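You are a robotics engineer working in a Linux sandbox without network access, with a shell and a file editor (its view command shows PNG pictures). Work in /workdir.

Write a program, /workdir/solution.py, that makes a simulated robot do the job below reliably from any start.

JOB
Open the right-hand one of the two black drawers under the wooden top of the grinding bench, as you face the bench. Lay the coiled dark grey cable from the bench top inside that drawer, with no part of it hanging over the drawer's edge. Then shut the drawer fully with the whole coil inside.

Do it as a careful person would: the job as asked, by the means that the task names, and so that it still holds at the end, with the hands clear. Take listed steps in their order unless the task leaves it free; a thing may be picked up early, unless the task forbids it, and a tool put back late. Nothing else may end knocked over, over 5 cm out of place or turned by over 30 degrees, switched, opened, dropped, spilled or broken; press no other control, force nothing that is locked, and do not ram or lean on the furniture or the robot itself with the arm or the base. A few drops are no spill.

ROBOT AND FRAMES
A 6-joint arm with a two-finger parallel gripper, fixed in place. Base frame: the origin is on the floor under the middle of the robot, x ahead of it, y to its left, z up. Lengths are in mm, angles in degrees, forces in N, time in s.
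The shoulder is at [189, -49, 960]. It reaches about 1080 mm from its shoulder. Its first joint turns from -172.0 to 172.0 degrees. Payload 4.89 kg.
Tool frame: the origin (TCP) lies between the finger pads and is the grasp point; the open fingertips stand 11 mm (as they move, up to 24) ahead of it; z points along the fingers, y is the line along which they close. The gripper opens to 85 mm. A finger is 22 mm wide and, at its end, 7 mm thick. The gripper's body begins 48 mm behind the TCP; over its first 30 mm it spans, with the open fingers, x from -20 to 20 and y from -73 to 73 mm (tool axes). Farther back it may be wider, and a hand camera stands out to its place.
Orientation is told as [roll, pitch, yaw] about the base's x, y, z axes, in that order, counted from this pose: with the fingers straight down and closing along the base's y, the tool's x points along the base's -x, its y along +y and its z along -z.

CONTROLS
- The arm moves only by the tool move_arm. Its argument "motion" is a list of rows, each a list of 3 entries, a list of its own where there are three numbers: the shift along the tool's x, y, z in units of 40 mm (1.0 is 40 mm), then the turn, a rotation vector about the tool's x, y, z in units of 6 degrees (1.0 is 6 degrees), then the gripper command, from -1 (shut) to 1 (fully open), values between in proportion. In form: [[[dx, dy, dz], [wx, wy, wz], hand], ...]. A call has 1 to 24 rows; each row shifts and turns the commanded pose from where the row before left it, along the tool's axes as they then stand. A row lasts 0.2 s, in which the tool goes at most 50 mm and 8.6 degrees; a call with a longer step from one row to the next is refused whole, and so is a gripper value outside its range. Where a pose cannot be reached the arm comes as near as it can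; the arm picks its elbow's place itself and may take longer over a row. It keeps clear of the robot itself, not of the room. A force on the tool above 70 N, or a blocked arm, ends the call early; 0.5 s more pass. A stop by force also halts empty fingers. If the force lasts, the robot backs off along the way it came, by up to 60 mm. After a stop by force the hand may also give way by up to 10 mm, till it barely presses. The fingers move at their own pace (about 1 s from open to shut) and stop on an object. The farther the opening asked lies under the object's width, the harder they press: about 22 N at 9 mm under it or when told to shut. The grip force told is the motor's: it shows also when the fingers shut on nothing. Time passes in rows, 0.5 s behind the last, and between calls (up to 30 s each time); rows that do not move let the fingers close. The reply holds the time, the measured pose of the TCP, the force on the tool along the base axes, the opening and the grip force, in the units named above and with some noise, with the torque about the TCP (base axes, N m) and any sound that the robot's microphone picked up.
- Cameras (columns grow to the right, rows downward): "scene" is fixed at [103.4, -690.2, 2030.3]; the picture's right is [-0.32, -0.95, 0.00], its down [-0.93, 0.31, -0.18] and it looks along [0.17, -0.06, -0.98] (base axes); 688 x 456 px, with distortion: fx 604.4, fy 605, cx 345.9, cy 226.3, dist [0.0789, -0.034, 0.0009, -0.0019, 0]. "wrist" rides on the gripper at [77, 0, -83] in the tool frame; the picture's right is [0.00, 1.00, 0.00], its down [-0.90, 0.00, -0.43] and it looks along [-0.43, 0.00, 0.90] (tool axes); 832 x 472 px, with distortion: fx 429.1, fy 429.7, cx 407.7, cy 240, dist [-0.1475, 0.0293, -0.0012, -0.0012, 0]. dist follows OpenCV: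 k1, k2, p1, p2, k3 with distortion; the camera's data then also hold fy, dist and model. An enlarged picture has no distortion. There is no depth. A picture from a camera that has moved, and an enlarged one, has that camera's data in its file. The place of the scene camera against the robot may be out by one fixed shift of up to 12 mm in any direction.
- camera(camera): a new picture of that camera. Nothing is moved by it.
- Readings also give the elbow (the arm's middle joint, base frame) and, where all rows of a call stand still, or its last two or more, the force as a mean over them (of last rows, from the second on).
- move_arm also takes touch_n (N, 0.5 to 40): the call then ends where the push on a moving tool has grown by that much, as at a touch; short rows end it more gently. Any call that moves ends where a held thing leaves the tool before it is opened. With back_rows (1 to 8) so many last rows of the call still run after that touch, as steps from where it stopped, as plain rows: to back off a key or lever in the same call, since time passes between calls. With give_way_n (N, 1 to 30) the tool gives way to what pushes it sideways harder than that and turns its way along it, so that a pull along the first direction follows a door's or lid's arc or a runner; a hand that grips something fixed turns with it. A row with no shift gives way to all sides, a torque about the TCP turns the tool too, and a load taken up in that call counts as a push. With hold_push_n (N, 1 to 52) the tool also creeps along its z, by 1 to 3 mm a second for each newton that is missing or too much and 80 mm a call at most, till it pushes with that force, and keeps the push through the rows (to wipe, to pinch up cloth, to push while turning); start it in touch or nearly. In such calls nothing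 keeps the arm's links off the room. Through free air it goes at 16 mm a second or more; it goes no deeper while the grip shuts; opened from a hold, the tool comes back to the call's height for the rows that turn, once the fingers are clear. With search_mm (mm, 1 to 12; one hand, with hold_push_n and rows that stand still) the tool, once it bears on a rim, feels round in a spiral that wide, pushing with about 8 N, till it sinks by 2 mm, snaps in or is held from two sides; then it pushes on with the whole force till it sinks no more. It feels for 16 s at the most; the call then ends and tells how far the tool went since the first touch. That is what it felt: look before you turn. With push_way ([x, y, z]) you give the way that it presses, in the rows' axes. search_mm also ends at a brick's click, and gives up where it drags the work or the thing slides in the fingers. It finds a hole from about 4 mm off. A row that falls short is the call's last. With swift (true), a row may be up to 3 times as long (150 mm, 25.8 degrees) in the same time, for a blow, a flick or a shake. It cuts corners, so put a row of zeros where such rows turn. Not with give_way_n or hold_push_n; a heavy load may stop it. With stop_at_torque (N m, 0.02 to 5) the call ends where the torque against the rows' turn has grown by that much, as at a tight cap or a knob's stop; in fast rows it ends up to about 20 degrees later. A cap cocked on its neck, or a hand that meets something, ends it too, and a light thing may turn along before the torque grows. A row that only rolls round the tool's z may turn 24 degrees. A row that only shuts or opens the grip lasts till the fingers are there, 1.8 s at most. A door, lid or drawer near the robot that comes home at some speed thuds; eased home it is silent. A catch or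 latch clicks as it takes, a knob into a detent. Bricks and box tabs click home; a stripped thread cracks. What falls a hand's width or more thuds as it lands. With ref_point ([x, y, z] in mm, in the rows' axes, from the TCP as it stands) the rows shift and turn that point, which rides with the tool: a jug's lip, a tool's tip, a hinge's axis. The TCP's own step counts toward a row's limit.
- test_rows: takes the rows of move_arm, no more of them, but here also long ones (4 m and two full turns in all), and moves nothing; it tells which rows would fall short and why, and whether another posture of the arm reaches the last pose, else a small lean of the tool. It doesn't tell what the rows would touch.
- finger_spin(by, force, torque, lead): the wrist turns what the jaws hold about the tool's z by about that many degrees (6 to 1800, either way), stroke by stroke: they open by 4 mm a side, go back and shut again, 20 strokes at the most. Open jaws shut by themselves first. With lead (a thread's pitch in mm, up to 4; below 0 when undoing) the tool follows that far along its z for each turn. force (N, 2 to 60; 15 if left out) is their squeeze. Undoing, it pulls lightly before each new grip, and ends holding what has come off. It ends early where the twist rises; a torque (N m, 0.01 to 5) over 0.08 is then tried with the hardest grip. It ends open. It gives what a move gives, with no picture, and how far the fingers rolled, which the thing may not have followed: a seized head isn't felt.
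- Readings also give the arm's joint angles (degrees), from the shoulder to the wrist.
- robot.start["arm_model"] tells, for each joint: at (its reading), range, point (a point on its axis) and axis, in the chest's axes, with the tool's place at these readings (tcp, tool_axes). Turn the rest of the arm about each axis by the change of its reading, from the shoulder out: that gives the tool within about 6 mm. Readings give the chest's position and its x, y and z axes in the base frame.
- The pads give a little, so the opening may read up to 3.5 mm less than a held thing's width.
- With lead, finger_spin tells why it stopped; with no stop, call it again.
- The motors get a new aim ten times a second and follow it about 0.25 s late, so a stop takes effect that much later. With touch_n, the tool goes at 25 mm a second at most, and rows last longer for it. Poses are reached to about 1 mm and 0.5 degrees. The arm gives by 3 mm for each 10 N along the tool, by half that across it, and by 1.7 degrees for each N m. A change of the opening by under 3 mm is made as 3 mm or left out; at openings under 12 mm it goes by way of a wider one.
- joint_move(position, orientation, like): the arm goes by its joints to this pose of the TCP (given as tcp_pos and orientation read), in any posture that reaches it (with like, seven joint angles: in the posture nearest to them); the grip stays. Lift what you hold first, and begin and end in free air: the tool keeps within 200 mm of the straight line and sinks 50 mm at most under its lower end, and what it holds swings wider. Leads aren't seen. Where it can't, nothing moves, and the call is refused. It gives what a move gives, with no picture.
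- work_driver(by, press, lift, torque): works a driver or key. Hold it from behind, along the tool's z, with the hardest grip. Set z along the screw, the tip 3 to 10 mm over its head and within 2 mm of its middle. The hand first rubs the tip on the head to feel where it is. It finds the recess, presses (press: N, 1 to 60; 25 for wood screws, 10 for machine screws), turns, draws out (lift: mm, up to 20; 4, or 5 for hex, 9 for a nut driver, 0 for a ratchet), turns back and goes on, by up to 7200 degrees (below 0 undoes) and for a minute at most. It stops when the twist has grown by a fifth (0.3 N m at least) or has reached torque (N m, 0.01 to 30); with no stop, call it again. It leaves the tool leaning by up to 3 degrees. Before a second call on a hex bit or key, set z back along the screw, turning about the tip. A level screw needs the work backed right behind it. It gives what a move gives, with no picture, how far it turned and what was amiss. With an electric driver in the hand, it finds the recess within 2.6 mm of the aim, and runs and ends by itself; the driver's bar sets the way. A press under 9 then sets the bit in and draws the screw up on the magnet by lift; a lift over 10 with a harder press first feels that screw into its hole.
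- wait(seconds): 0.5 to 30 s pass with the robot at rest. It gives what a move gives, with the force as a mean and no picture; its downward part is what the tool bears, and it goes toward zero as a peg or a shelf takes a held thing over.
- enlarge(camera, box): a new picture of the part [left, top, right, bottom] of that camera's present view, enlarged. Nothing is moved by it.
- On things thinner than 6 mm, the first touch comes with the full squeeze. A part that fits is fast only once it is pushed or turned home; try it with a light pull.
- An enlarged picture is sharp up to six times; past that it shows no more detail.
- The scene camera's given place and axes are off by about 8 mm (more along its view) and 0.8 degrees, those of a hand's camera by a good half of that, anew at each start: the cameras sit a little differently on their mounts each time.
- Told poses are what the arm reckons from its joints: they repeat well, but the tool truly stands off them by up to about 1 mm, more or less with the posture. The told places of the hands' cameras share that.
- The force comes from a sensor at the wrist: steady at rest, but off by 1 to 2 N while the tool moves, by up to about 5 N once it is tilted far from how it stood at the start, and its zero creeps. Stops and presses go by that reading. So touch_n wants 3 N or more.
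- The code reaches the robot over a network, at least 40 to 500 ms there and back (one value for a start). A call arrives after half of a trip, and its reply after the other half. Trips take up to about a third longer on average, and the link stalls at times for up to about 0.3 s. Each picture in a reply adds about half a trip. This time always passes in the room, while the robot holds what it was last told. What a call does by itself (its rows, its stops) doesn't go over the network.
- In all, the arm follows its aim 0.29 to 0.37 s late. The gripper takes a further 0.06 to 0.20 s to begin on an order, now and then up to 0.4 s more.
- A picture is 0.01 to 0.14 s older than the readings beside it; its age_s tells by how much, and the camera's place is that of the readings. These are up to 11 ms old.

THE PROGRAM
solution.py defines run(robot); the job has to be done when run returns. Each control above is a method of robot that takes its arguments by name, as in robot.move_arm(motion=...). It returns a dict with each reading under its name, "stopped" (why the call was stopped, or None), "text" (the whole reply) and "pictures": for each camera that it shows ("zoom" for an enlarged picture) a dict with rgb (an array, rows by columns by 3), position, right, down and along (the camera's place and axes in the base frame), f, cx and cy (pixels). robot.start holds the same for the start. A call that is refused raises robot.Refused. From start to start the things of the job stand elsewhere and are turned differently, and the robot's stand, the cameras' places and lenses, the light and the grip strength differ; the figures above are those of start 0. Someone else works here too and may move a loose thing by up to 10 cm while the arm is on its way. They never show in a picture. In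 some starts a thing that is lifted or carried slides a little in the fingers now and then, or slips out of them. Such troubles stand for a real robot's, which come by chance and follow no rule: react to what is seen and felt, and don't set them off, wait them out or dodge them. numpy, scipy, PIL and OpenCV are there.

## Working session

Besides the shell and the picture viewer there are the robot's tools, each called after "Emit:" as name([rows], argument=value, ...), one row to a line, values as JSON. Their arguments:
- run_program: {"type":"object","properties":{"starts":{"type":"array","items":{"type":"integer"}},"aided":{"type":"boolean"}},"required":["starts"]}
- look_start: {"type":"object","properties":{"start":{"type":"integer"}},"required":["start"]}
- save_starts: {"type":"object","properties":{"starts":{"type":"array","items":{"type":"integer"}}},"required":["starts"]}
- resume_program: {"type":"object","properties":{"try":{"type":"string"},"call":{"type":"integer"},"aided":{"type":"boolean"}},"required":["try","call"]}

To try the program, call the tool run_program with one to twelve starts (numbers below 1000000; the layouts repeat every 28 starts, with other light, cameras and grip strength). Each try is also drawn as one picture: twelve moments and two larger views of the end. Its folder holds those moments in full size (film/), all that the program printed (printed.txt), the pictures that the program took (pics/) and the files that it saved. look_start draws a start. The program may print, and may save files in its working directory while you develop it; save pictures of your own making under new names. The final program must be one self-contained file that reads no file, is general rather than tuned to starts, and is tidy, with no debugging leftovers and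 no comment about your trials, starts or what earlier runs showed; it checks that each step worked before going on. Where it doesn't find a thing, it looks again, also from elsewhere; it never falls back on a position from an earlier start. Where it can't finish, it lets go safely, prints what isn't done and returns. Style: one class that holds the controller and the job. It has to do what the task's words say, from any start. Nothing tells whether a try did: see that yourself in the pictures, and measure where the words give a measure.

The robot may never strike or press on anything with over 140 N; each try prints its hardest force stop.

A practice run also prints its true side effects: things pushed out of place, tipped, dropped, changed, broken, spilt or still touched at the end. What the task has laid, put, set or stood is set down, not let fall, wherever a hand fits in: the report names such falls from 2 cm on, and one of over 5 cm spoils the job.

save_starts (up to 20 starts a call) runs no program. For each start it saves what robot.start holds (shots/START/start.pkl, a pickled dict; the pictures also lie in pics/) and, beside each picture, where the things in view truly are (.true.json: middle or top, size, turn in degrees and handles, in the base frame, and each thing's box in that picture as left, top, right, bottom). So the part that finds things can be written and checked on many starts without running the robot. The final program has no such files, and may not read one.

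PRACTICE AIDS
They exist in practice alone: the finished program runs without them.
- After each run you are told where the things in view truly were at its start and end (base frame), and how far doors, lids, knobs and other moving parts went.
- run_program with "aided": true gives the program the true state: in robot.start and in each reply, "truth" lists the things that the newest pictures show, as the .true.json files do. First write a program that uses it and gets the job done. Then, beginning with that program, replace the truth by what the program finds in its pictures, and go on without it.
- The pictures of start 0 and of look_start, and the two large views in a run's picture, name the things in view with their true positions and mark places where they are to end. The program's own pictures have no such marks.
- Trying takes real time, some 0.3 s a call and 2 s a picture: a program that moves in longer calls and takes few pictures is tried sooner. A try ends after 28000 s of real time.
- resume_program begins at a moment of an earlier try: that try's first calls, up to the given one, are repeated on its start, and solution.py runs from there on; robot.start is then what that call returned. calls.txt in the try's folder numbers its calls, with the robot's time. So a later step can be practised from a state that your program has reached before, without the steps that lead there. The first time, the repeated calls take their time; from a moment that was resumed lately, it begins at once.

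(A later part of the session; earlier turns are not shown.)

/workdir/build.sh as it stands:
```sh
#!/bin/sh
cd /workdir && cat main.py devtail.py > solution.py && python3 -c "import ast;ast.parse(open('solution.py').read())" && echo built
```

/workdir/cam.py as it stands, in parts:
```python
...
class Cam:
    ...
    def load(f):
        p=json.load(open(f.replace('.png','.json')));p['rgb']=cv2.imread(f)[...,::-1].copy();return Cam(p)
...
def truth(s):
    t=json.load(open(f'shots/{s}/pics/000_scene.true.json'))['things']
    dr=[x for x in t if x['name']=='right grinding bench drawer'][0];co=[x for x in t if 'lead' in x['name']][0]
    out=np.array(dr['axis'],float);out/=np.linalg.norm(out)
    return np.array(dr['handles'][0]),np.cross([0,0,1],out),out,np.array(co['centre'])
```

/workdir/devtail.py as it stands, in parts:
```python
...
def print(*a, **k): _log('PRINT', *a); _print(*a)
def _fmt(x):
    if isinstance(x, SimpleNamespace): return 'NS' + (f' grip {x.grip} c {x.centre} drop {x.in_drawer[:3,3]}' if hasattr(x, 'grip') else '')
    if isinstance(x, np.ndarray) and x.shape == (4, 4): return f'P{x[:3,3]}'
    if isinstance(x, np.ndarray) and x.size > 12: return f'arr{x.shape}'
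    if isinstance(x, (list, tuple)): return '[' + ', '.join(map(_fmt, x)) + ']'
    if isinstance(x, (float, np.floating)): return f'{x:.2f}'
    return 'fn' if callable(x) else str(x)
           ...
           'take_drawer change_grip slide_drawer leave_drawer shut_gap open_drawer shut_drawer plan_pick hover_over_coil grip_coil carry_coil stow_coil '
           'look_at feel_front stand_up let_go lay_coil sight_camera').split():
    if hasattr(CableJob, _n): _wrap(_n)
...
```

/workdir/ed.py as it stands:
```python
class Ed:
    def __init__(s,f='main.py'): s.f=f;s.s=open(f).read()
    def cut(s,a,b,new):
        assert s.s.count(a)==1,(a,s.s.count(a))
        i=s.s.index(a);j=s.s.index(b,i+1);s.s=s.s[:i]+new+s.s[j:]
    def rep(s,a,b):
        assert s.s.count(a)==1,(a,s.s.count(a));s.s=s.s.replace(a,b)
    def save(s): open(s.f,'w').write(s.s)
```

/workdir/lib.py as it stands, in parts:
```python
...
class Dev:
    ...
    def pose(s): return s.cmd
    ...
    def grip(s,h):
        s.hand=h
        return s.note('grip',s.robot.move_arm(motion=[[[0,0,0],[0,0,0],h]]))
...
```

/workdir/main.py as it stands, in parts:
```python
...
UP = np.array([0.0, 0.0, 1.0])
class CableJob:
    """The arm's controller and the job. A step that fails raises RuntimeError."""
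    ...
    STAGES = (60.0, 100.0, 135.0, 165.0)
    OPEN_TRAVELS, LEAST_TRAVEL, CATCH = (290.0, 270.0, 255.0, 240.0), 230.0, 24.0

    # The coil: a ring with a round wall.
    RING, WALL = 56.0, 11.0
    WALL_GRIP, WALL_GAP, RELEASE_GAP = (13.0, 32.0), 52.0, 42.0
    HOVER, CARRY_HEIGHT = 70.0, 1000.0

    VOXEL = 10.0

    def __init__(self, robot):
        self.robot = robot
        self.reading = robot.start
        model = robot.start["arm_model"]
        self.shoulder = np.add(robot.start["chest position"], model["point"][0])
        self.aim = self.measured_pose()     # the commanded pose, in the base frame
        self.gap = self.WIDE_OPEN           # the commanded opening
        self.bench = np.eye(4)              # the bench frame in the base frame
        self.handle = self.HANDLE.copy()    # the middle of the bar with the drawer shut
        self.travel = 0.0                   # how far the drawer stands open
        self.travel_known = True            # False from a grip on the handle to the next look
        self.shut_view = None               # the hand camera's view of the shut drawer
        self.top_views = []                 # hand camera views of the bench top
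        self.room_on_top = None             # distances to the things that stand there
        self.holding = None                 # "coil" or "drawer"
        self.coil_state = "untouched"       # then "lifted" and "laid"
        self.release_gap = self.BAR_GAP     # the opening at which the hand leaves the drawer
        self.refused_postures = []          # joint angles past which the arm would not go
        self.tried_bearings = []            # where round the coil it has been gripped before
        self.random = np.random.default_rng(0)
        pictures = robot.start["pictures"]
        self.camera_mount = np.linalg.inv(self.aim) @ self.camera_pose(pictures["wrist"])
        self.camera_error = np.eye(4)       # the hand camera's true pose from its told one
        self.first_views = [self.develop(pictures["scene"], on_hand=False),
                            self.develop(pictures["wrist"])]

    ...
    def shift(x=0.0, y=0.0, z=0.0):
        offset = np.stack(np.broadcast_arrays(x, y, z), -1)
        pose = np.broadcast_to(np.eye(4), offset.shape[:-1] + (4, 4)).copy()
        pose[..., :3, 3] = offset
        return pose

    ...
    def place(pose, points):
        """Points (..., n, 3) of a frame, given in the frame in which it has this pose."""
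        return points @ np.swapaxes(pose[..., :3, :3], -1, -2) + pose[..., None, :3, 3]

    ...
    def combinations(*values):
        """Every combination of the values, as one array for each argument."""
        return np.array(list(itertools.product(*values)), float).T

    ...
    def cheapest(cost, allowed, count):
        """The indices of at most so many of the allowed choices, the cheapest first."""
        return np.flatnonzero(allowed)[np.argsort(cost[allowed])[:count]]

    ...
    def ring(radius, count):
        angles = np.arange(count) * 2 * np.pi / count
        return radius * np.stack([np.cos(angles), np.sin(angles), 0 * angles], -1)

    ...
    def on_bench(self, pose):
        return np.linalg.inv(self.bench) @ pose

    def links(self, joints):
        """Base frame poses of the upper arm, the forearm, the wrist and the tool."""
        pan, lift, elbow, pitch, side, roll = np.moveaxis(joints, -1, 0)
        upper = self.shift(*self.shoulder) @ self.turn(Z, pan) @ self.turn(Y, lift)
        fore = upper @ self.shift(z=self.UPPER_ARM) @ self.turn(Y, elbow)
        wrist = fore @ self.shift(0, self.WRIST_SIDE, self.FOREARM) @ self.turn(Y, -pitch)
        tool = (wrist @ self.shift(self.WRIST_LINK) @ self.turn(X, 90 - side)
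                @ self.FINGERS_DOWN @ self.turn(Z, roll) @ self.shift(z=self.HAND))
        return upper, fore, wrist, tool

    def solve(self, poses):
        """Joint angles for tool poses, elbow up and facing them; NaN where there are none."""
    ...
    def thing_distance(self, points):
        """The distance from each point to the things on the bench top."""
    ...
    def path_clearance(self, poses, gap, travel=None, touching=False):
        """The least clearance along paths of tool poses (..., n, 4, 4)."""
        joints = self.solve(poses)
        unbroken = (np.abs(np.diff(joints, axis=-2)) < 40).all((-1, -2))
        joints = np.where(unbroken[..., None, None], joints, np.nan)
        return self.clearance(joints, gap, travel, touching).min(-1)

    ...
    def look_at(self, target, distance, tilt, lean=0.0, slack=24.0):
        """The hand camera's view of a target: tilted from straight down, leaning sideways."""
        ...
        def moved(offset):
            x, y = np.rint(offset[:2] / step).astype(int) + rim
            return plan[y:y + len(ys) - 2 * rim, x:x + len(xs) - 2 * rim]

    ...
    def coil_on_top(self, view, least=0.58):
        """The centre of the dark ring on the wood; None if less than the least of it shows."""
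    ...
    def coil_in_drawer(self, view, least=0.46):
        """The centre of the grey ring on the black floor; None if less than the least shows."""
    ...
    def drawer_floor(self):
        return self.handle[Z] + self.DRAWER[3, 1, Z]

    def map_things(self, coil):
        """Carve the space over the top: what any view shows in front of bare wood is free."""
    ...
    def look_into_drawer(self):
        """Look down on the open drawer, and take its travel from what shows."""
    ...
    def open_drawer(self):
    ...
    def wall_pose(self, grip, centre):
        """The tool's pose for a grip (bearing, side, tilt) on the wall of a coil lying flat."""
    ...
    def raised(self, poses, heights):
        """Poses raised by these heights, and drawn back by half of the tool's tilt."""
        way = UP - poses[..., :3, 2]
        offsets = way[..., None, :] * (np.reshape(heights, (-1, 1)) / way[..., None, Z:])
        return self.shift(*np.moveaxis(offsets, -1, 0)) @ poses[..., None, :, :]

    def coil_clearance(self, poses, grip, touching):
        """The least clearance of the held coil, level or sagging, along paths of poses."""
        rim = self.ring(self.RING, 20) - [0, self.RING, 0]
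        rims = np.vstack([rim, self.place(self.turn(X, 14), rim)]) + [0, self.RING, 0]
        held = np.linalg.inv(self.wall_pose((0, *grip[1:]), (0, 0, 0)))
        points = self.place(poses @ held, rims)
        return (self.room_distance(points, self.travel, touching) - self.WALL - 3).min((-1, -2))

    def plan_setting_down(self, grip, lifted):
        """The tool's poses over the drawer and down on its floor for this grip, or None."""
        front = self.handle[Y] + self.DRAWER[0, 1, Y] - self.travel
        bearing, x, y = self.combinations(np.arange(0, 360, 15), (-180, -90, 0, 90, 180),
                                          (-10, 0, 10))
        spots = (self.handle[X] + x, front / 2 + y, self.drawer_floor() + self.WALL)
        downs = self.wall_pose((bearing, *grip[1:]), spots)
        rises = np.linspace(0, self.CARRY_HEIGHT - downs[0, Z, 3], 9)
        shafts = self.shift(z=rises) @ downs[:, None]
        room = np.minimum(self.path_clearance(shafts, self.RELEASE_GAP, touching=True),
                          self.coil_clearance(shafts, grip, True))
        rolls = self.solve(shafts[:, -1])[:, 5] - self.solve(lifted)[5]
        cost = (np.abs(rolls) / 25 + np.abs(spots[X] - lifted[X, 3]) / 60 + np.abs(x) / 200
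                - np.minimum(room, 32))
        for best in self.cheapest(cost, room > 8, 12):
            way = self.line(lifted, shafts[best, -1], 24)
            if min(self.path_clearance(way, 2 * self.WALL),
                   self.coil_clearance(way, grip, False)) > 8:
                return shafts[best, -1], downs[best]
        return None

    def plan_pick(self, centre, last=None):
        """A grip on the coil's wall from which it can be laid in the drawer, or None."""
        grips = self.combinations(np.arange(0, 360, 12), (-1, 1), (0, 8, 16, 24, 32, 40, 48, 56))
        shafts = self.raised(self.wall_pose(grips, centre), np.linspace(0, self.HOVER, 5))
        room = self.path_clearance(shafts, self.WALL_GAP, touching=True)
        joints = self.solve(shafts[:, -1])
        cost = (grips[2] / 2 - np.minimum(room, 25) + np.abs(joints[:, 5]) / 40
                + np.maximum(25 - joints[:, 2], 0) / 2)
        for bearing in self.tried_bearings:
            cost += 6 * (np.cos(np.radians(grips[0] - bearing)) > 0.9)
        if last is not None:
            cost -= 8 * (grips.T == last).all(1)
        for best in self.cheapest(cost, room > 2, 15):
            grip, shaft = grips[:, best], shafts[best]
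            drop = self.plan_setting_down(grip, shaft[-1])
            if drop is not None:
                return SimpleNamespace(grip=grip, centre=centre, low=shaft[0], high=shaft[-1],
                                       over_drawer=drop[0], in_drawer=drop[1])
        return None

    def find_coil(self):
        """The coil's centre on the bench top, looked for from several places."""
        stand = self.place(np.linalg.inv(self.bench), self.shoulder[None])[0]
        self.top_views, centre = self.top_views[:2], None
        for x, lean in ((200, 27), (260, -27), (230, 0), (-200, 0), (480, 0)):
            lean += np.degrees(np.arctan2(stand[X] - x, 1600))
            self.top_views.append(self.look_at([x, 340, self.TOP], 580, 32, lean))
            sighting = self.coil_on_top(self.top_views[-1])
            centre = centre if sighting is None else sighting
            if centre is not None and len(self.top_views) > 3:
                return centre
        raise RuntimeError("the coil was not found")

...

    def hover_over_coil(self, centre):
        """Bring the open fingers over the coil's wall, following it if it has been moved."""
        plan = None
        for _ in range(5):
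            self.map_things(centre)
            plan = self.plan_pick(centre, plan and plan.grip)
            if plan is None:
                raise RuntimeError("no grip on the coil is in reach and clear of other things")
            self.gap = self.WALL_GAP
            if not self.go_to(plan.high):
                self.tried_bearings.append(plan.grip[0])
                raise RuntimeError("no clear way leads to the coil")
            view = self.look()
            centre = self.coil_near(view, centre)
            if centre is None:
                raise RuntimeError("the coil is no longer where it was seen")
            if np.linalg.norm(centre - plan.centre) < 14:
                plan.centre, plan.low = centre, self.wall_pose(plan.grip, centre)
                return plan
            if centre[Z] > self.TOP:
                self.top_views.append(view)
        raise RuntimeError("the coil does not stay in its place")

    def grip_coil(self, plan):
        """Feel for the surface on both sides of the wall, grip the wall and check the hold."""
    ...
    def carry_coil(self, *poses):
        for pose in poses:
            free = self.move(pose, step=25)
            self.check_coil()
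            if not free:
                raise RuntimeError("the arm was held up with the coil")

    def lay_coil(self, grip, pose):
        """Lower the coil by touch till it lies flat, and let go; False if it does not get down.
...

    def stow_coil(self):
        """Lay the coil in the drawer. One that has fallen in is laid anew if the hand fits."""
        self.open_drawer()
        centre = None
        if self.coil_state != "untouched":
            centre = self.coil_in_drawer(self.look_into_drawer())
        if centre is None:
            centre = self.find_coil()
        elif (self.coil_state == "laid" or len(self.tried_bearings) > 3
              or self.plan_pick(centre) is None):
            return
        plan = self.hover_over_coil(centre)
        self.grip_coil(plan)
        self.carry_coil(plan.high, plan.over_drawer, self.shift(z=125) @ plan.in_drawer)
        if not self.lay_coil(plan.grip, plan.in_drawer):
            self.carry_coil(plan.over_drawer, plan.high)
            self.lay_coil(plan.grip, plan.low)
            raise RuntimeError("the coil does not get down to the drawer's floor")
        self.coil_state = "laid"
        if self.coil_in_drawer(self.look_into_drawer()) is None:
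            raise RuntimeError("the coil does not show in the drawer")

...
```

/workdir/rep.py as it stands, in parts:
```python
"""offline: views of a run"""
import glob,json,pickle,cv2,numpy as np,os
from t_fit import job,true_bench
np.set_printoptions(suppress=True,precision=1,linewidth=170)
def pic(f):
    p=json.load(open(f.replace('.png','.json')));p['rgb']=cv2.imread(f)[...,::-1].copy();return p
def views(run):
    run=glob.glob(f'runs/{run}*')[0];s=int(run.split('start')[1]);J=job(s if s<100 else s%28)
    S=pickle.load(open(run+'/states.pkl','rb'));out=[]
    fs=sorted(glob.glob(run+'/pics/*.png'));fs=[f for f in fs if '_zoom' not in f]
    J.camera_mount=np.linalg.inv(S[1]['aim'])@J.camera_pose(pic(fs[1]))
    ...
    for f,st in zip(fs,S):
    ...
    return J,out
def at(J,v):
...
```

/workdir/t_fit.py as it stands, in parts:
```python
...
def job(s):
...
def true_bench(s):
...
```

View /workdir/runs/025_start156/film.png

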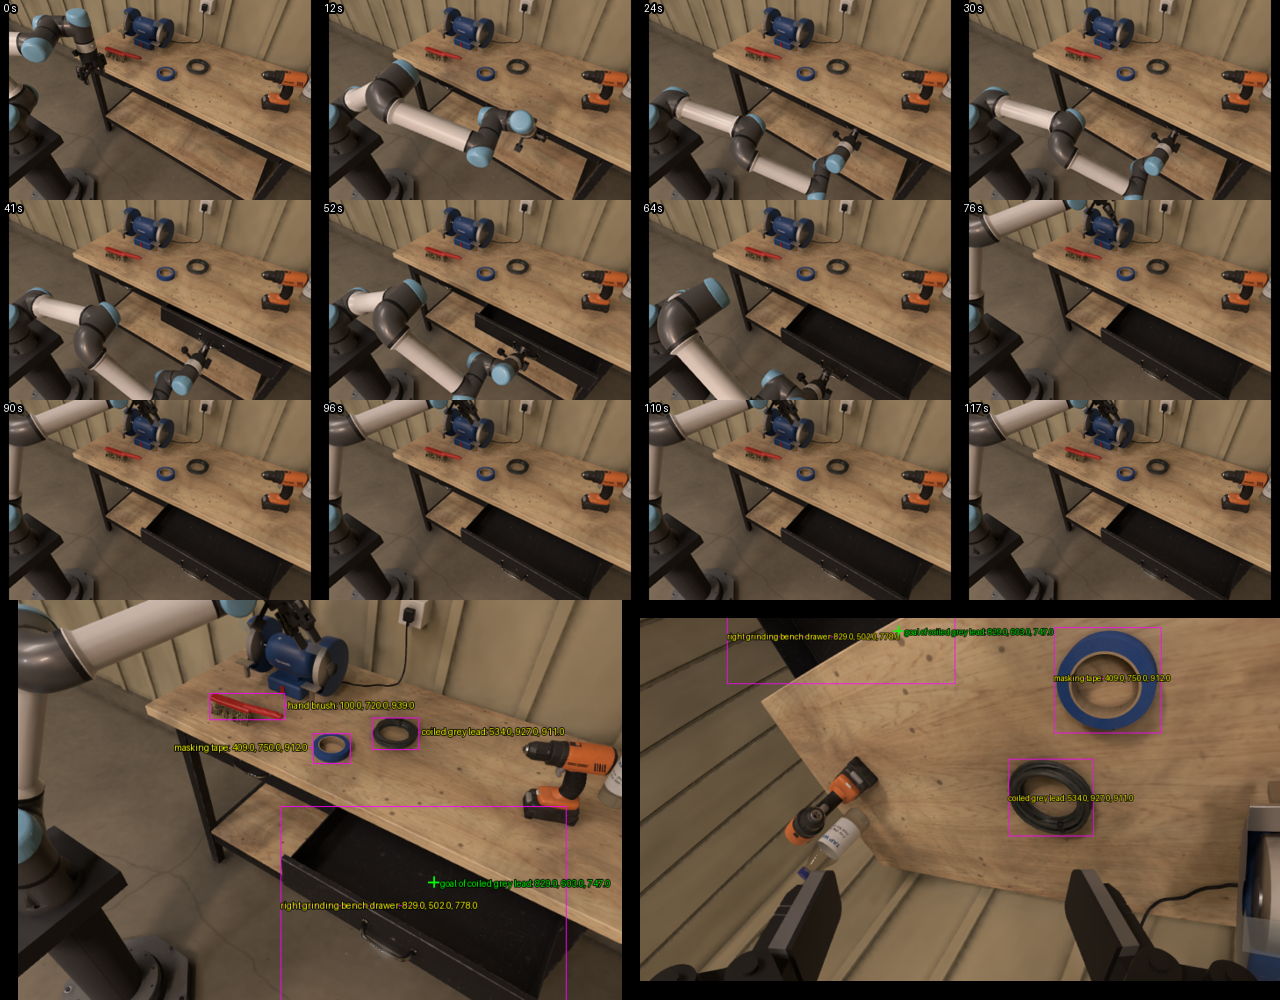

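```bash
cd /workdir; cat > t_pick.py <<'EOF'
from rep import *
J,V=views('025_start156');at(J,V[7]);J.top_views=[V[2],V[3],V[6],V[7]]
for v in J.top_views[:2]: v.pose=v.pose@V[7].st['err']
c=J.coil_on_top(V[7]);J.map_things(c);print(c,J.on_bench(J.shift(*J.shoulder))[:3,3])
grips = J.combinations(np.arange(0, 360, 12), (-1, 1), (0, 8, 16, 24, 32, 40, 48, 56))
shafts = J.raised(J.wall_pose(grips, c), np.linspace(0, J.HOVER, 5))
room = J.path_clearance(shafts, J.WALL_GAP, touching=True)
print('reachable',np.isfinite(room).sum(),'clear',(room>2).sum())
joints=J.solve(shafts[:,-1])
cost = (grips[2] / 2 - np.minimum(room, 25) + np.abs(joints[:, 5]) / 40 + np.maximum(25 - joints[:, 2], 0) / 2)
for b in J.cheapest(cost,room>-50,60):
    d=J.plan_setting_down(grips[:,b],shafts[b,-1]) 
    print(grips[:,b],f'{room[b]:.0f} {cost[b]:.0f}',joints[b].round(),None if d is None else d[1][:3,3])
import cv2
m=(J.room_on_top<=0);h=(m*np.arange(1,31)).max(-1)
cv2.imwrite('viz/a.png',cv2.resize(cv2.applyColorMap((h.T[::-1]*8).astype(np.uint8),cv2.COLORMAP_JET),None,fx=6,fy=6,interpolation=0))
EOF
timeout 200 python3 t_pick.py
```

```text
[ 33.6 317.5 911. ] [-440.  -602.   960.1]
reachable 41 clear 5
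[120.  -1.  40.] 23 4 [ 45.  68.  16.  96.  52. 110.] None
[120.  -1.  48.] 20 7 [ 43.  64.  29. 107.  44. 110.] None
[120.  -1.  56.] 15 16 [ 41.  62.  37. 115.  36. 110.] None
[252.   1.  40.] 3 21 [ 48.  62.  33. 133.  75. 161.] None
[108.  -1.  40.] -1 24 [ 47.  60.  34. 116.  56. 126.] None
[276.   1.  56.] 7 25 [ 41.  69.  29. 138.  48. 142.] None
[264.   1.  48.] -2 30 [ 45.  63.  35. 139.  62. 151.] None
[108.  -1.  48.] -5 32 [ 45.  58.  43. 128.  49. 128.] None
[264.   1.  56.] -7 39 [ 43.  62.  44. 154.  57. 154.] None
[108.  -1.  32.] -18 42 [ 49.  67.  16. 101.  63. 126.] None
[96. -1. 40.] -27 50 [ 49.  57.  41. 128.  62. 141.] None
[108.  -1.  56.] -21 53 [ 43.  57.  50. 140.  42. 130.] None
[96. -1. 48.] -29 57 [ 48.  55.  51. 142.  56. 143.] None
[252.   1.  48.] -32 60 [ 47.  59.  46. 149.  72. 163.] None
[96. -1. 32.] -44 63 [ 51.  63.  26. 113.  68. 140.] None
[84. -1. 56.] -40 72 [ 50.  54.  60. 165.  62. 159.] None
[48. -1. 40.] -48 73 [  61.   66.   27.  132.   98. -170.] None
[96. -1. 56.] -42 74 [ 46.  55.  57. 156.  51. 147.] None
[252.   1.  56.] -42 75 [ 46.  57.  53. 164.  69. 165.] None
```

View /workdir/viz/a.png

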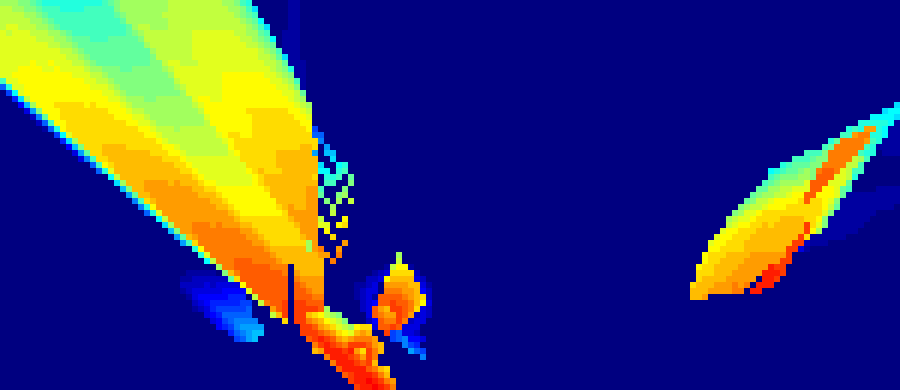

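```bash
cd /workdir; cat > /tmp/q.py <<'EOF'
import sys; sys.path.insert(0,'/workdir')
from rep import *
J,V=views('025_start156');at(J,V[7])
ims=[]
for v in (V[2],V[3],V[6],V[7]):
    im=v.rgb[...,::-1].copy();f=np.nan_to_num(v.foreign,nan=2);o=im.copy();o[f==1]=(o[f==1]*0.5+[0,0,120]);o[f==2]=(0,90,0)
    ims.append(np.hstack([im,o]));print(J.on_bench(v.pose)[:3,3],J.on_bench(v.pose)[:3,2].round(2).tolist())
cv2.imwrite('viz/a.png',cv2.resize(np.vstack(ims),None,fx=0.7,fy=0.7,interpolation=cv2.INTER_AREA))
EOF
timeout 200 python3 /tmp/q.py; cat t_map.py | head -50; cat t_plan.py | head -50
```

```text
[ 174.5 -280.4 1350.7] [0.08, 0.62, -0.78]
[ 233.1 -309.7 1230. ] [0.0, 0.99, -0.11]
[ 150.2  -89.6 1286.9] [0.09, 0.74, -0.67]
[-193.4   -0.3 1304.1] [0.65, 0.49, -0.58]
import sys
from rep import *
J,V=views(sys.argv[1]);idx=list(map(int,sys.argv[2].split(',')))
at(J,V[idx[-1]]);J.top_views=[V[i] for i in idx];c=J.coil_on_top(V[idx[-1]]);print(c)
J.map_things(c)
occ=J.room_on_top<0;h=np.where(occ.any(-1),occ.shape[-1]-np.argmax(occ[...,::-1],-1),0)
im=cv2.applyColorMap((h.T[::-1]*8).clip(0,255).astype(np.uint8),cv2.COLORMAP_JET);im=cv2.resize(im,(832,360),interpolation=0)
cv2.circle(im,(int((c[0]+750)/1500*832),int(360-c[1]/650*360)),int(67/1500*832),(255,255,255))
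im=np.vstack([im,np.zeros((112,832,3),np.uint8)]);ims=[im]
for v in J.top_views:
    o=v.rgb[...,::-1].copy();o[v.foreign>.5]=o[v.foreign>.5]//2+np.uint8([0,100,0]);o[np.isnan(v.foreign)]=(255,0,255);ims.append(o)
while len(ims)%2: ims.append(0*im)
cv2.imwrite('viz/m.png',np.vstack([np.hstack(ims[i:i+2]) for i in range(0,len(ims),2)]))
try: p=J.plan_pick(c);print(p.grip,J.solve(p.high))
except Exception as e: print(e)
import sys,time,numpy as np
from t_fit import job,true_bench
from cam import truth
np.set_printoptions(suppress=True,precision=1,linewidth=150)
for s in range(int(sys.argv[1]),28,int(sys.argv[2])):
    J=job(s);J.bench=true_bench(s);t=time.time()
    line=f'{s} base {J.place(np.linalg.inv(J.bench),J.shoulder[None])[0][:2].round()}'
    try:
        for g in J.OPEN_TRAVELS:
            legs=J.plan_drawer(g)
            if legs: break
        else: raise RuntimeError('no')
        line+=' '+' '.join(f'{a} {b:.0f}' for a,b in legs)+f' ({time.time()-t:.1f}s)'
        J.travel=g
        legs=J.plan_drawer(0);line+=' shut '+' '.join(f'{a} {b:.0f}' for a,b in legs)
        c=J.place(np.linalg.inv(J.bench),truth(s)[3][None])[0];c[2]=911
        J.room_on_top=np.full((150,65,32),300.)
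        t=time.time();line+=f' coil {c[:2].round()}'
        p=J.plan_pick(c);line+=f' grip {p.grip} drop {p.in_drawer[:3,3].round()} ({time.time()-t:.1f}s)'
    except RuntimeError as e: line+=' FAIL '+str(e)
    print(line,flush=True)
```

View /workdir/viz/a.png

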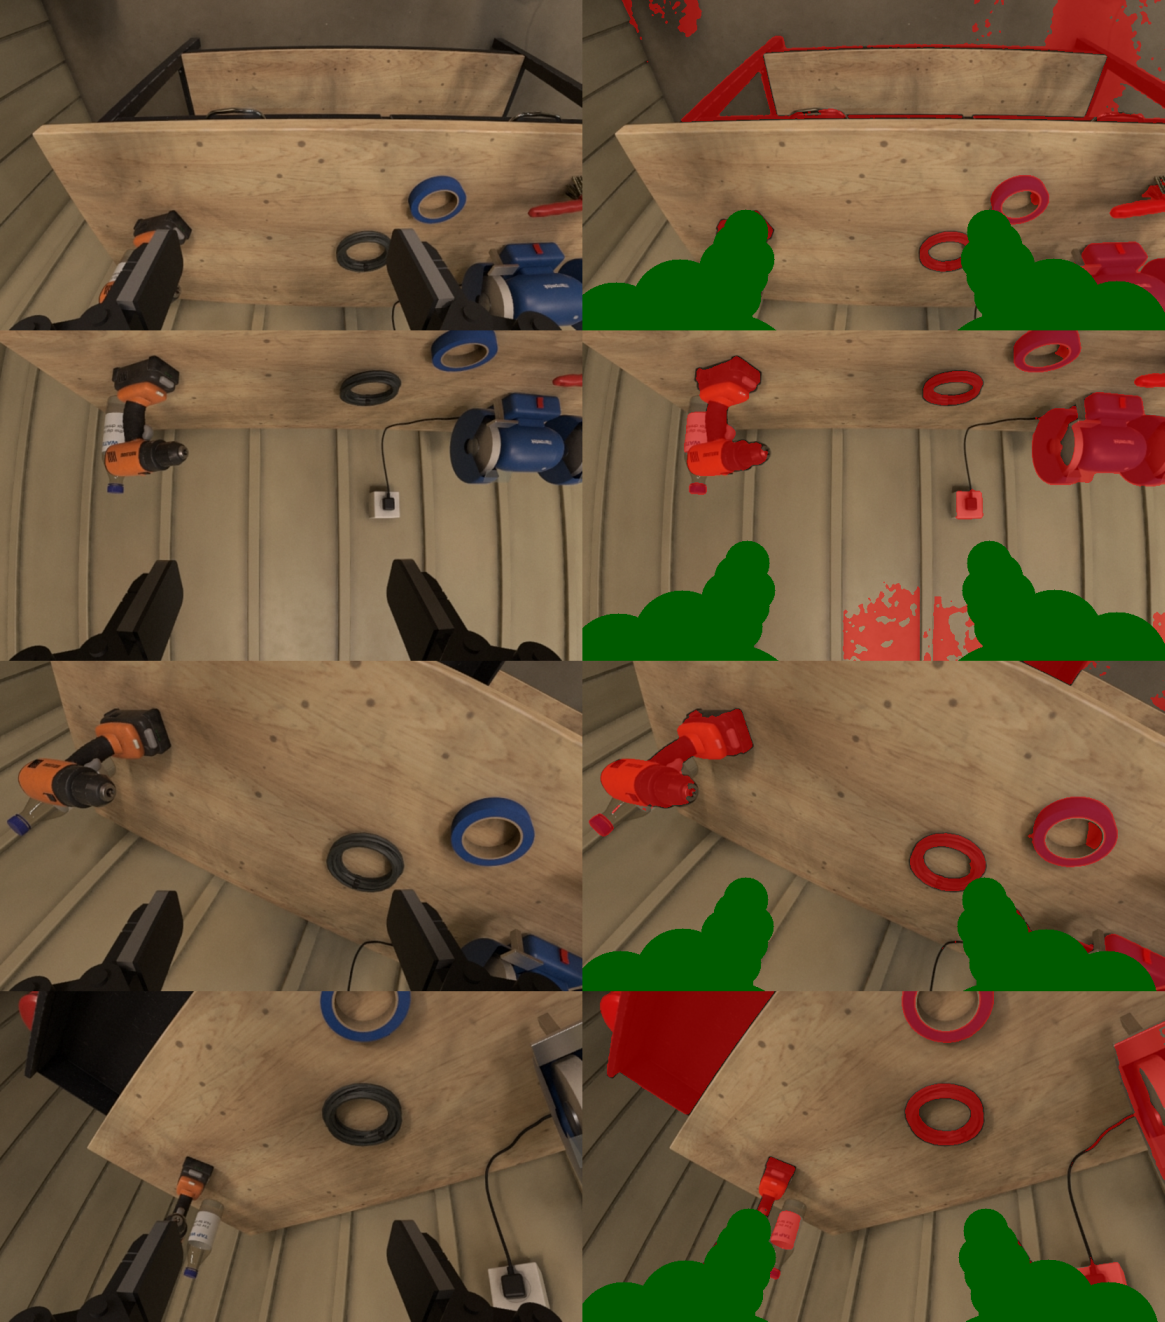

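```bash
cd /workdir; cat > t_reach.py <<'EOF'
"""plan_pick with an ideal map, coil moved round by 100 mm"""
import sys,time,json,glob,pickle,importlib,types,numpy as np
from scipy import ndimage
mod=importlib.import_module(sys.argv[1]);first=int(sys.argv[2]);sel=list(map(int,sys.argv[3:]))
sys.argv=['x','x','x'];from t_fit import true_bench
from cam import truth
np.set_printoptions(suppress=True,precision=0,linewidth=150)
xs,ys,zs=(np.arange(a,b,10.)+5 for a,b in ((-750,750),(0,650),(900,1200)));C=np.stack(np.meshgrid(xs,ys,zs,indexing='ij'),-1)
def box(lo,hi): return ((C>lo)&(C<hi)).all(-1)
TAPE={16:(-91,150)}
for s in sel or range(first,28,2):
    J=mod.CableJob(types.SimpleNamespace(start=pickle.load(open(f'shots/{s}/start.pkl','rb'))));J.bench=true_bench(s);J.travel=288.
    B=np.linalg.inv(J.bench);c=J.place(B,truth(s)[3][None])[0];c[2]=911;sh=J.place(B,J.shoulder[None])[0]
    taken=box([410,200,0],[600,300,1125])|box([560,330,0],[660,430,1160])|box([-600,290,0],[-200,560,1130])|box([-545,100,0],[-255,140,980])
    if s in TAPE: taken|=(np.linalg.norm(C[...,:2]-TAPE[s],axis=-1)<60)&(C[...,2]<935)
    J.room_on_top=(ndimage.distance_transform_edt(~taken)-0.7)*10
    o=[];t=time.process_time()
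    for d in [np.zeros(3),*J.ring(100,8)]:
        p=c+d
        if p[1]<60 or J.thing_distance(p[None])[0]<80: o.append('  .   ');continue
        plan=J.plan_pick(p);r=np.linalg.norm(p-sh)
        o.append(f'{r:4.0f}:{plan.grip[2]:2.0f}' if plan else f'{r:4.0f}:XX')
    print(f'{s:2d}',sh[:2],c[:2],' '.join(o),f'{time.process_time()-t:.0f}s',flush=True)
EOF
(timeout 500 python3 t_reach.py main 0 > /tmp/o1 & timeout 500 python3 t_reach.py main 1 > /tmp/o2; wait); cat /tmp/o1 /tmp/o2 | sort -n
```

```text
 0 [ -92. -758.] [283.  97.]  935: 8  979:24   .    1027:32  976:24  900: 0   .      .      .    1s
 1 [-440. -300.] [175. 410.]  941: 8 1009:24 1040:32 1018:32  953:16  878: 0  841: 0  868: 0  939: 8 1s
 2 [ 442. -657.] [232. 281.]  963:16   .    1020:32 1060:48 1048:40  989:24  913: 0  866: 0  880: 0 2s
 3 [   0. -640.] [191. 292.]  953:16  978:24 1037:32 1051:40 1011:24  938: 8  871: 0  855: 0  902: 0 2s
 4 [ 160. -800.] [157.  67.]  869: 0  874: 0  942:16  968:16  942:16  875: 0   .      .      .    1s
 5 [ 440. -800.] [280. 111.]  926: 0  914: 0   .    1025:32 1010:24  949:16   .      .      .    1s
 6 [ 260. -700.] [282. 263.]  965:16   .      .    1065:40 1036:32  968:16  895: 0  865: 0   .    1s
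 7 [ -93. -707.] [114.  58.]   .      .     883: 0  891: 0  849: 0   .      .      .      .    1s
 8 [ 100. -640.] [239. 277.]  929: 8   .    1011:24 1028:32  991:24  919: 0  851: 0  830: 0  873: 0 1s
 9 [ -42. -707.] [244. 130.]  887: 0  924: 0  978:24  982:24  935: 8  860: 0   .      .      .    1s
10 [ -42. -708.] [125. 230.]  954:16  976:24 1037:32 1052:40 1014:32  941:16  874: 0  856: 0  900: 0 2s
11 [  43. -558.] [277. 303.]  893: 0   .     981:32  990:24  947:16  872: 0  808: 0  797: 0   .    2s
12 [ 308. -608.] [277. 309.]  918: 8   .     989:32 1018:40  994:24  927: 0  853: 0  818: 0   .    2s
13 [ -43. -758.] [166. 201.]  983:24 1009:24 1068:40 1080:48 1040:32  966:16  900: 0  885: 0  933: 8 1s
14 [ -93. -707.] [172. 149.]  898: 0  932: 8  987:24  994:24  948:16  873: 0  811: 0   .     856: 0 1s
15 [ 408. -607.] [222. 273.]  900: 0  885: 0  958:32  998:32  985:24  926: 0  850: 0  803: 0  818: 0 2s
16 [-440. -600.] [ 34. 327.] 1042:32 1091:XX 1138:XX 1132:XX 1077:XX 1001:24   .     954:16 1016:32 1s
17 [  10. -750.] [169. 132.]  898: 0  921: 0  981:24  996:24  958:16  885: 0  818: 0   .     845: 0 1s
18 [ 408. -808.] [386.  80.]  890: 0  893: 0   .      .     964:16  898: 0   .      .      .    1s
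19 [ -93. -758.] [226. 100.]  916: 0  956:16 1008:24 1011:24  962:16  886: 0   .      .      .    1s
20 [ 143. -558.] [298. 440.] 1011:32 1031:XX 1093:XX 1110:XX 1073:48 1001:24  932: 8  912: 8  955:XX 6s
21 [ -42. -658.] [292.  72.]  805: 0  851: 0   .     896: 0  845: 0  769: 0   .      .      .    1s
22 [ -42. -707.] [314.  65.]  852: 0  898: 0   .     943:16  891: 0  815: 0   .      .      .    1s
23 [ 150. -590.] [257. 394.]  991:24 1007:40 1071:XX 1090:48 1057:40  985:24  915: 0  892: 0  932: 8 4s
24 [  58. -758.] [257. 177.]  957:16   .    1042:32 1055:40 1015:32  942:16  875: 0  860: 0  907: 0 1s
25 [-490. -450.] [ 60. 339.]  963:16 1023:32 1062:40 1047:32  986:24  910: 0  865: 0  883: 0  951:16 1s
26 [ -93. -708.] [261. 167.]  946:16   .      .    1039:32  989:24  913: 0  855: 0  854: 0  911: 0 1s
27 [ -92. -708.] [286.  52.]   .      .     946:16  941: 8  887: 0   .      .      .      .    1s
```

```bash
cd /workdir; cat > t_why.py <<'EOF'
import sys,time,json,glob,pickle,importlib,types,numpy as np
from scipy import ndimage
import main as mod
sys.argv=['x','x','x'];from t_fit import true_bench
from cam import truth
np.set_printoptions(suppress=True,precision=0,linewidth=150)
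xs,ys,zs=(np.arange(a,b,10.)+5 for a,b in ((-750,750),(0,650),(900,1200)));C=np.stack(np.meshgrid(xs,ys,zs,indexing='ij'),-1)
def box(lo,hi): return ((C>lo)&(C<hi)).all(-1)
TAPE={16:(-91,150)}
for s,k in ((16,-1),(16,0),(16,1),(16,3),(20,0),(20,1),(20,2),(20,7),(23,1)):
    J=mod.CableJob(types.SimpleNamespace(start=pickle.load(open(f'shots/{s}/start.pkl','rb'))));J.bench=true_bench(s);J.travel=288.
    B=np.linalg.inv(J.bench);c=J.place(B,truth(s)[3][None])[0];c[2]=911
    taken=box([410,200,0],[600,300,1125])|box([560,330,0],[660,430,1160])|box([-600,290,0],[-200,560,1130])|box([-545,100,0],[-255,140,980])
    if s in TAPE: taken|=(np.linalg.norm(C[...,:2]-TAPE[s],axis=-1)<60)&(C[...,2]<935)
    J.room_on_top=(ndimage.distance_transform_edt(~taken)-0.7)*10
    if k>=0: c=c+J.ring(100,8)[k]
    grips = J.combinations(np.arange(0, 360, 6), (-1, 1), (0, 8, 16, 24, 32, 40, 48, 56,64))
    shafts = J.raised(J.wall_pose(grips, c), np.linspace(0, J.HOVER, 5))
    room = J.path_clearance(shafts, J.WALL_GAP, touching=True)
    print(s,k,c,'reachable',np.isfinite(room).sum(),'clear',(room>2).sum())
    line=J.line;calls=[]
    J.line=lambda *a:(calls.append(1),line(*a))[1]
    for b in J.cheapest(grips[2]/2-np.minimum(room,25),room>2,8):
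        calls.clear();d=J.plan_setting_down(grips[:,b],shafts[b,-1]);print('   ',grips[:,b],f'{room[b]:.0f}',J.solve(shafts[b,-1]),'ways tried',len(calls),d is not None)
EOF
timeout 300 python3 t_why.py
```

```text
16 -1 [ 34. 327. 911.] reachable 94 clear 60
    [72. -1. 32.] 25 [ 56.  66.  21. 118.  82. 166.] ways tried 1 True
    [78. -1. 32.] 27 [ 55.  65.  23. 118.  78. 160.] ways tried 1 True
    [90. -1. 32.] 27 [ 53.  64.  24. 114.  71. 147.] ways tried 1 True
    [84. -1. 32.] 27 [ 54.  64.  24. 117.  75. 154.] ways tried 1 True
    [96. -1. 32.] 27 [ 52.  65.  21. 111.  68. 140.] ways tried 1 True
    [102.  -1.  32.] 27 [ 51.  67.  17. 105.  66. 133.] ways tried 1 True
    [210.   1.  32.] 27 [  57.   66.   20.  116.  104. -157.] ways tried 1 True
    [216.   1.  32.] 27 [  56.   65.   22.  118.  100. -163.] ways tried 1 True
16 0 [134. 327. 911.] reachable 26 clear 11
    [78. -1. 48.] 20 [ 48.  65.  32. 141.  68. 159.] ways tried 0 False
    [84. -1. 48.] 20 [ 46.  66.  31. 138.  63. 152.] ways tried 0 False
    [90. -1. 48.] 20 [ 45.  67.  28. 133.  58. 146.] ways tried 0 False
    [72. -1. 48.] 16 [ 49.  66.  32. 143.  73. 164.] ways tried 0 False
    [216.   1.  48.] 12 [  52.   67.   29.  143.  101. -169.] ways tried 0 False
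    [96. -1. 56.] 15 [ 42.  66.  34. 141.  48. 142.] ways tried 0 False
    [102.  -1.  56.] 15 [ 40.  69.  28. 132.  43. 134.] ways tried 0 False
    [90. -1. 56.] 15 [ 43.  65.  38. 148.  53. 149.] ways tried 0 False
16 1 [105. 398. 911.] reachable 0 clear 0
16 3 [-37. 398. 911.] reachable 43 clear 15
    [96. -1. 48.] 20 [ 55.  63.  37. 139.  61. 150.] ways tried 0 False
    [102.  -1.  48.] 20 [ 54.  64.  34. 134.  56. 143.] ways tried 0 False
    [108.  -1.  48.] 20 [ 52.  65.  29. 127.  52. 136.] ways tried 0 False
    [222.   1.  48.] 20 [  62.   64.   35.  145.  105. -166.] ways tried 0 False
    [114.  -1.  48.] 17 [ 51.  69.  22. 117.  49. 128.] ways tried 0 False
    [90. -1. 48.] 17 [ 57.  62.  38. 143.  66. 156.] ways tried 0 False
    [84. -1. 48.] 14 [ 58.  62.  38. 146.  71. 162.] ways tried 0 False
    [90. -1. 40.] 10 [ 58.  67.  23. 126.  70. 154.] ways tried 0 False
20 0 [398. 440. 911.] reachable 111 clear 9
    [192.   1.  48.] 11 [  34.   72.   14.  110.  133. -123.] ways tried 12 False
    [198.   1.  56.] 12 [  34.   66.   34.  135.  137. -134.] ways tried 9 False
    [48. -1. 56.] 8 [  33.   66.   35.  154.  115. -162.] ways tried 3 False
    [84. -1. 48.] 4 [ 23.  54.  54. 155.  78. 169.] ways tried 12 False
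    [204.   1.  56.] 7 [  33.   62.   41.  145.  132. -143.] ways tried 9 False
    [90. -1. 48.] 2 [ 21.  54.  55. 154.  72. 163.] ways tried 12 False
    [84. -1. 56.] 5 [ 22.  54.  61. 170.  76. 170.] ways tried 3 False
    [192.   1.  56.] 4 [  35.   70.   23.  122.  140. -125.] ways tried 9 False
20 1 [369. 511. 911.] reachable 23 clear 0
20 2 [298. 540. 911.] reachable 7 clear 0
20 7 [369. 369. 911.] reachable 244 clear 57
    [84. -1. 32.] 22 [ 24.  47.  57. 135.  82. 167.] ways tried 12 False
    [96. -1. 24.] 17 [ 23.  51.  46. 118.  79. 154.] ways tried 12 False
    [90. -1. 32.] 20 [ 23.  47.  58. 135.  78. 161.] ways tried 12 False
    [30. -1. 40.] 24 [  34.   66.   23.  118.  119. -138.] ways tried 12 False
    [180.   1.  40.] 24 [  34.   61.   30.   99.  129. -104.] ways tried 12 False
    [36. -1. 40.] 24 [  34.   61.   34.  127.  116. -145.] ways tried 12 False
    [42. -1. 40.] 23 [  33.   58.   41.  133.  112. -151.] ways tried 12 False
    [54. -1. 40.] 22 [  31.   52.   52.  143.  104. -163.] ways tried 12 False
23 1 [328. 465. 911.] reachable 52 clear 6
    [216.   1.  48.] 19 [ -11.   69.   24.  131.  121. -148.] ways tried 12 False
    [216.   1.  56.] 15 [  -9.   68.   32.  146.  126. -151.] ways tried 9 False
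    [222.   1.  48.] 7 [ -12.   66.   30.  138.  116. -154.] ways tried 12 False
    [222.   1.  56.] 11 [ -11.   65.   38.  153.  120. -157.] ways tried 9 False
    [102.  -1.  56.] 9 [-22.  59.  49. 159.  62. 159.] ways tried 3 True
    [228.   1.  56.] 8 [ -13.   63.   43.  158.  114. -163.] ways tried 9 False
```

```bash
cd /workdir; cp main.py main_025.py; cat > /tmp/e8.py <<'EOF'
import sys; sys.path.insert(0,'/workdir')
from ed import Ed
e=Ed()
e.cut('''    def plan_setting_down(self, grip, lifted):
''','''        for best in self.cheapest(cost, room > 8, 12):''','''    def drawer_spots(self):
        """Places for the coil's centre, half way between the drawer's front and the top."""
        middle = (self.handle[Y] + self.DRAWER[0, 1, Y] - self.travel) / 2
        return self.combinations(self.handle[X] + np.arange(-180, 181, 90),
                                 middle + np.arange(-10, 11, 10), [self.drawer_floor() + self.WALL])

    def plan_setting_down(self, grip, lifted, spots):
        """The tool's poses over one of the spots and down on it for this grip, or None."""
        downs = self.wall_pose((np.arange(0, 360, 15)[:, None], *grip[1:]), spots).reshape(-1, 4, 4)
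        rises = np.linspace(0, self.CARRY_HEIGHT - downs[0, Z, 3], 9)
        shafts = self.shift(z=rises) @ downs[:, None]
        room = np.minimum(self.path_clearance(shafts, self.RELEASE_GAP, touching=True),
                          self.coil_clearance(shafts, grip, True))
        rolls = self.solve(shafts[:, -1])[:, 5] - self.solve(lifted)[5]
        cost = np.abs(rolls) / 25 + np.abs(downs[:, X, 3] - lifted[X, 3]) / 80 - np.minimum(room, 32)
''')
e.rep('''    def plan_pick(self, centre, last=None):
        """A grip on the coil's wall from which it can be laid in the drawer, or None."""
''','''    def plan_pick(self, centre, spots, last=None):
        """A grip on the coil's wall from which it can be laid on one of the spots, or None."""
''')
e.rep('''            drop = self.plan_setting_down(grip, shaft[-1])
            if drop is not None:
                return SimpleNamespace(grip=grip, centre=centre, low=shaft[0], high=shaft[-1],
                                       over_drawer=drop[0], in_drawer=drop[1])
''','''            setting = self.plan_setting_down(grip, shaft[-1], spots)
            if setting is not None:
                return SimpleNamespace(grip=grip, centre=centre, low=shaft[0], high=shaft[-1],
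                                       over_spot=setting[0], on_spot=setting[1])
''')
e.rep('''        stand = self.place(np.linalg.inv(self.bench), self.shoulder[None])[0]
''','')
e.rep('''np.arctan2(stand[X] - x, 1600)''','''np.arctan2(self.stand()[X] - x, 1600)''')
e.rep('''    def links(self, joints):
''','''    def stand(self):
        """The shoulder's place in the bench frame."""
        return self.on_bench(self.shift(*self.shoulder))[:3, 3]

    def links(self, joints):
''')
e.cut('''    def hover_over_coil(self, centre):
''','''            self.gap = self.WALL_GAP
''','''    def choose_pick(self, centre, last):
        """A plan that takes the coil to the drawer, or else to the front of the top.

        What seems to stand in the way is first looked at from more sides."""
        between = centre + 0.15 * (self.stand() - centre) + 70 * UP
        while True:
            self.map_things(centre)
            plan = self.plan_pick(centre, self.drawer_spots(), last)
            if plan or not self.side_views:
                break
            self.top_views.append(self.look_at(between, 450, *self.side_views.pop()))
        if plan is None and centre[Y] > 250:
            nearer = self.combinations(centre[X] + np.arange(-150, 151, 50), (100, 160, 220),
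                                       [centre[Z]])
            plan = self.plan_pick(centre, nearer, last)
        if plan is None:
            raise RuntimeError("no grip on the coil is in reach and clear of other things")
        return plan

    def hover_over_coil(self, centre):
        """Bring the open fingers over the coil's wall, following it if it has been moved."""
        plan = None
        for _ in range(5):
            plan = self.choose_pick(centre, plan and plan.grip)
''')
e.rep('''        self.top_views, centre = self.top_views[:2], None
''','''        self.top_views, self.side_views, centre = self.top_views[:2], list(self.SIDE_VIEWS), None
''')
e.rep('''        self.room_on_top = None  ''','''        self.side_views = []                # the sides from which the top is yet to be seen
        self.room_on_top = None  ''')
e.rep('''    VOXEL = 10.0
''','''    # The map of the things on the top: its cells, and the tilts and leans of further views.
    VOXEL = 10.0
    SIDE_VIEWS = ((50, -45), (45, 35), (15, -30), (15, 20))
''')
e.cut('''    def stow_coil(self):
''','''        self.coil_state = "laid"
''','''    def move_coil(self, centre):
        """Take the coil up and lay it down again. True if that was in the drawer."""
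        plan = self.hover_over_coil(centre)
        self.grip_coil(plan)
        in_drawer = plan.on_spot[Z, 3] < self.TOP
        self.carry_coil(plan.high, plan.over_spot)
        if in_drawer:
            self.carry_coil(self.shift(z=125) @ plan.on_spot)
        if not self.lay_coil(plan.grip, plan.on_spot):
            self.carry_coil(plan.over_spot, plan.high)
            self.lay_coil(plan.grip, plan.low)
            raise RuntimeError("the coil does not get down to its place")
        return in_drawer

    def stow_coil(self):
        """Lay the coil in the drawer. One that has fallen in is laid anew if the hand fits."""
        self.open_drawer()
        centre = None
        if self.coil_state != "untouched":
            centre = self.coil_in_drawer(self.look_into_drawer())
        if centre is None:
            centre = self.find_coil()
        elif (self.coil_state == "laid" or len(self.tried_bearings) > 3
              or self.plan_pick(centre, self.drawer_spots()) is None):
            return
        if not self.move_coil(centre):
            self.move_coil(self.find_coil())
''')
e.save()
EOF
python3 /tmp/e8.py; awk 'length>100{print FILENAME": "FNR": "length}' main.py
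sed -i 's/x.in_drawer/x.on_spot/; s/look_at feel_front/look_at choose_pick move_coil feel_front/' devtail.py
sed -i 's/plan=J.plan_pick(p);/plan=J.plan_pick(p,J.drawer_spots());st=plan is None\n        if st and p[1]>250: plan=J.plan_pick(p,J.combinations(p[0]+np.arange(-150,151,50),(100,160,220),[911]))\n        /; s/:{plan.grip\[2\]:2.0f}/{"S" if st else ":"}{plan.grip[2]:2.0f}/' t_reach.py; sed -i "s/{\"S\" if st else \":\"}/{chr(83) if st else chr(58)}/" t_reach.py; timeout 400 python3 t_reach.py main 0 1 2 6 12 16 20 23 25; ./build.sh
```

```text
main.py: 975: 101
 1 [-440. -300.] [175. 410.]  941: 8 1009:24 1040:32 1018:32  953:16  878: 0  841: 0  868: 0  939: 8 1s
 2 [ 442. -657.] [232. 281.]  963:16   .    1020:32 1060:48 1048:40  989:24  913: 0  866: 0  880: 0 2s
 6 [ 260. -700.] [282. 263.]  965:16   .      .    1065:40 1036:32  968:16  895: 0  865: 0   .    1s
12 [ 308. -608.] [277. 309.]  918: 8   .     989:32 1018:40  994:24  927: 0  853: 0  818: 0   .    2s
16 [-440. -600.] [ 34. 327.] 1042:32 1091S48 1138:XX 1132:XX 1077S48 1001:24   .     954:16 1016:32 2s
20 [ 143. -558.] [298. 440.] 1011:48 1031S48 1093:XX 1110:XX 1073:48 1001:24  932: 8  912: 8  955S40 7s
23 [ 150. -590.] [257. 394.]  991:24 1007:40 1071S48 1090:48 1057:40  985:24  915: 0  892: 0  932: 8 4s
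25 [-490. -450.] [ 60. 339.]  963:16 1023:32 1062:40 1047:32  986:24  910: 0  865: 0  883: 0  951:16 1s
built
```

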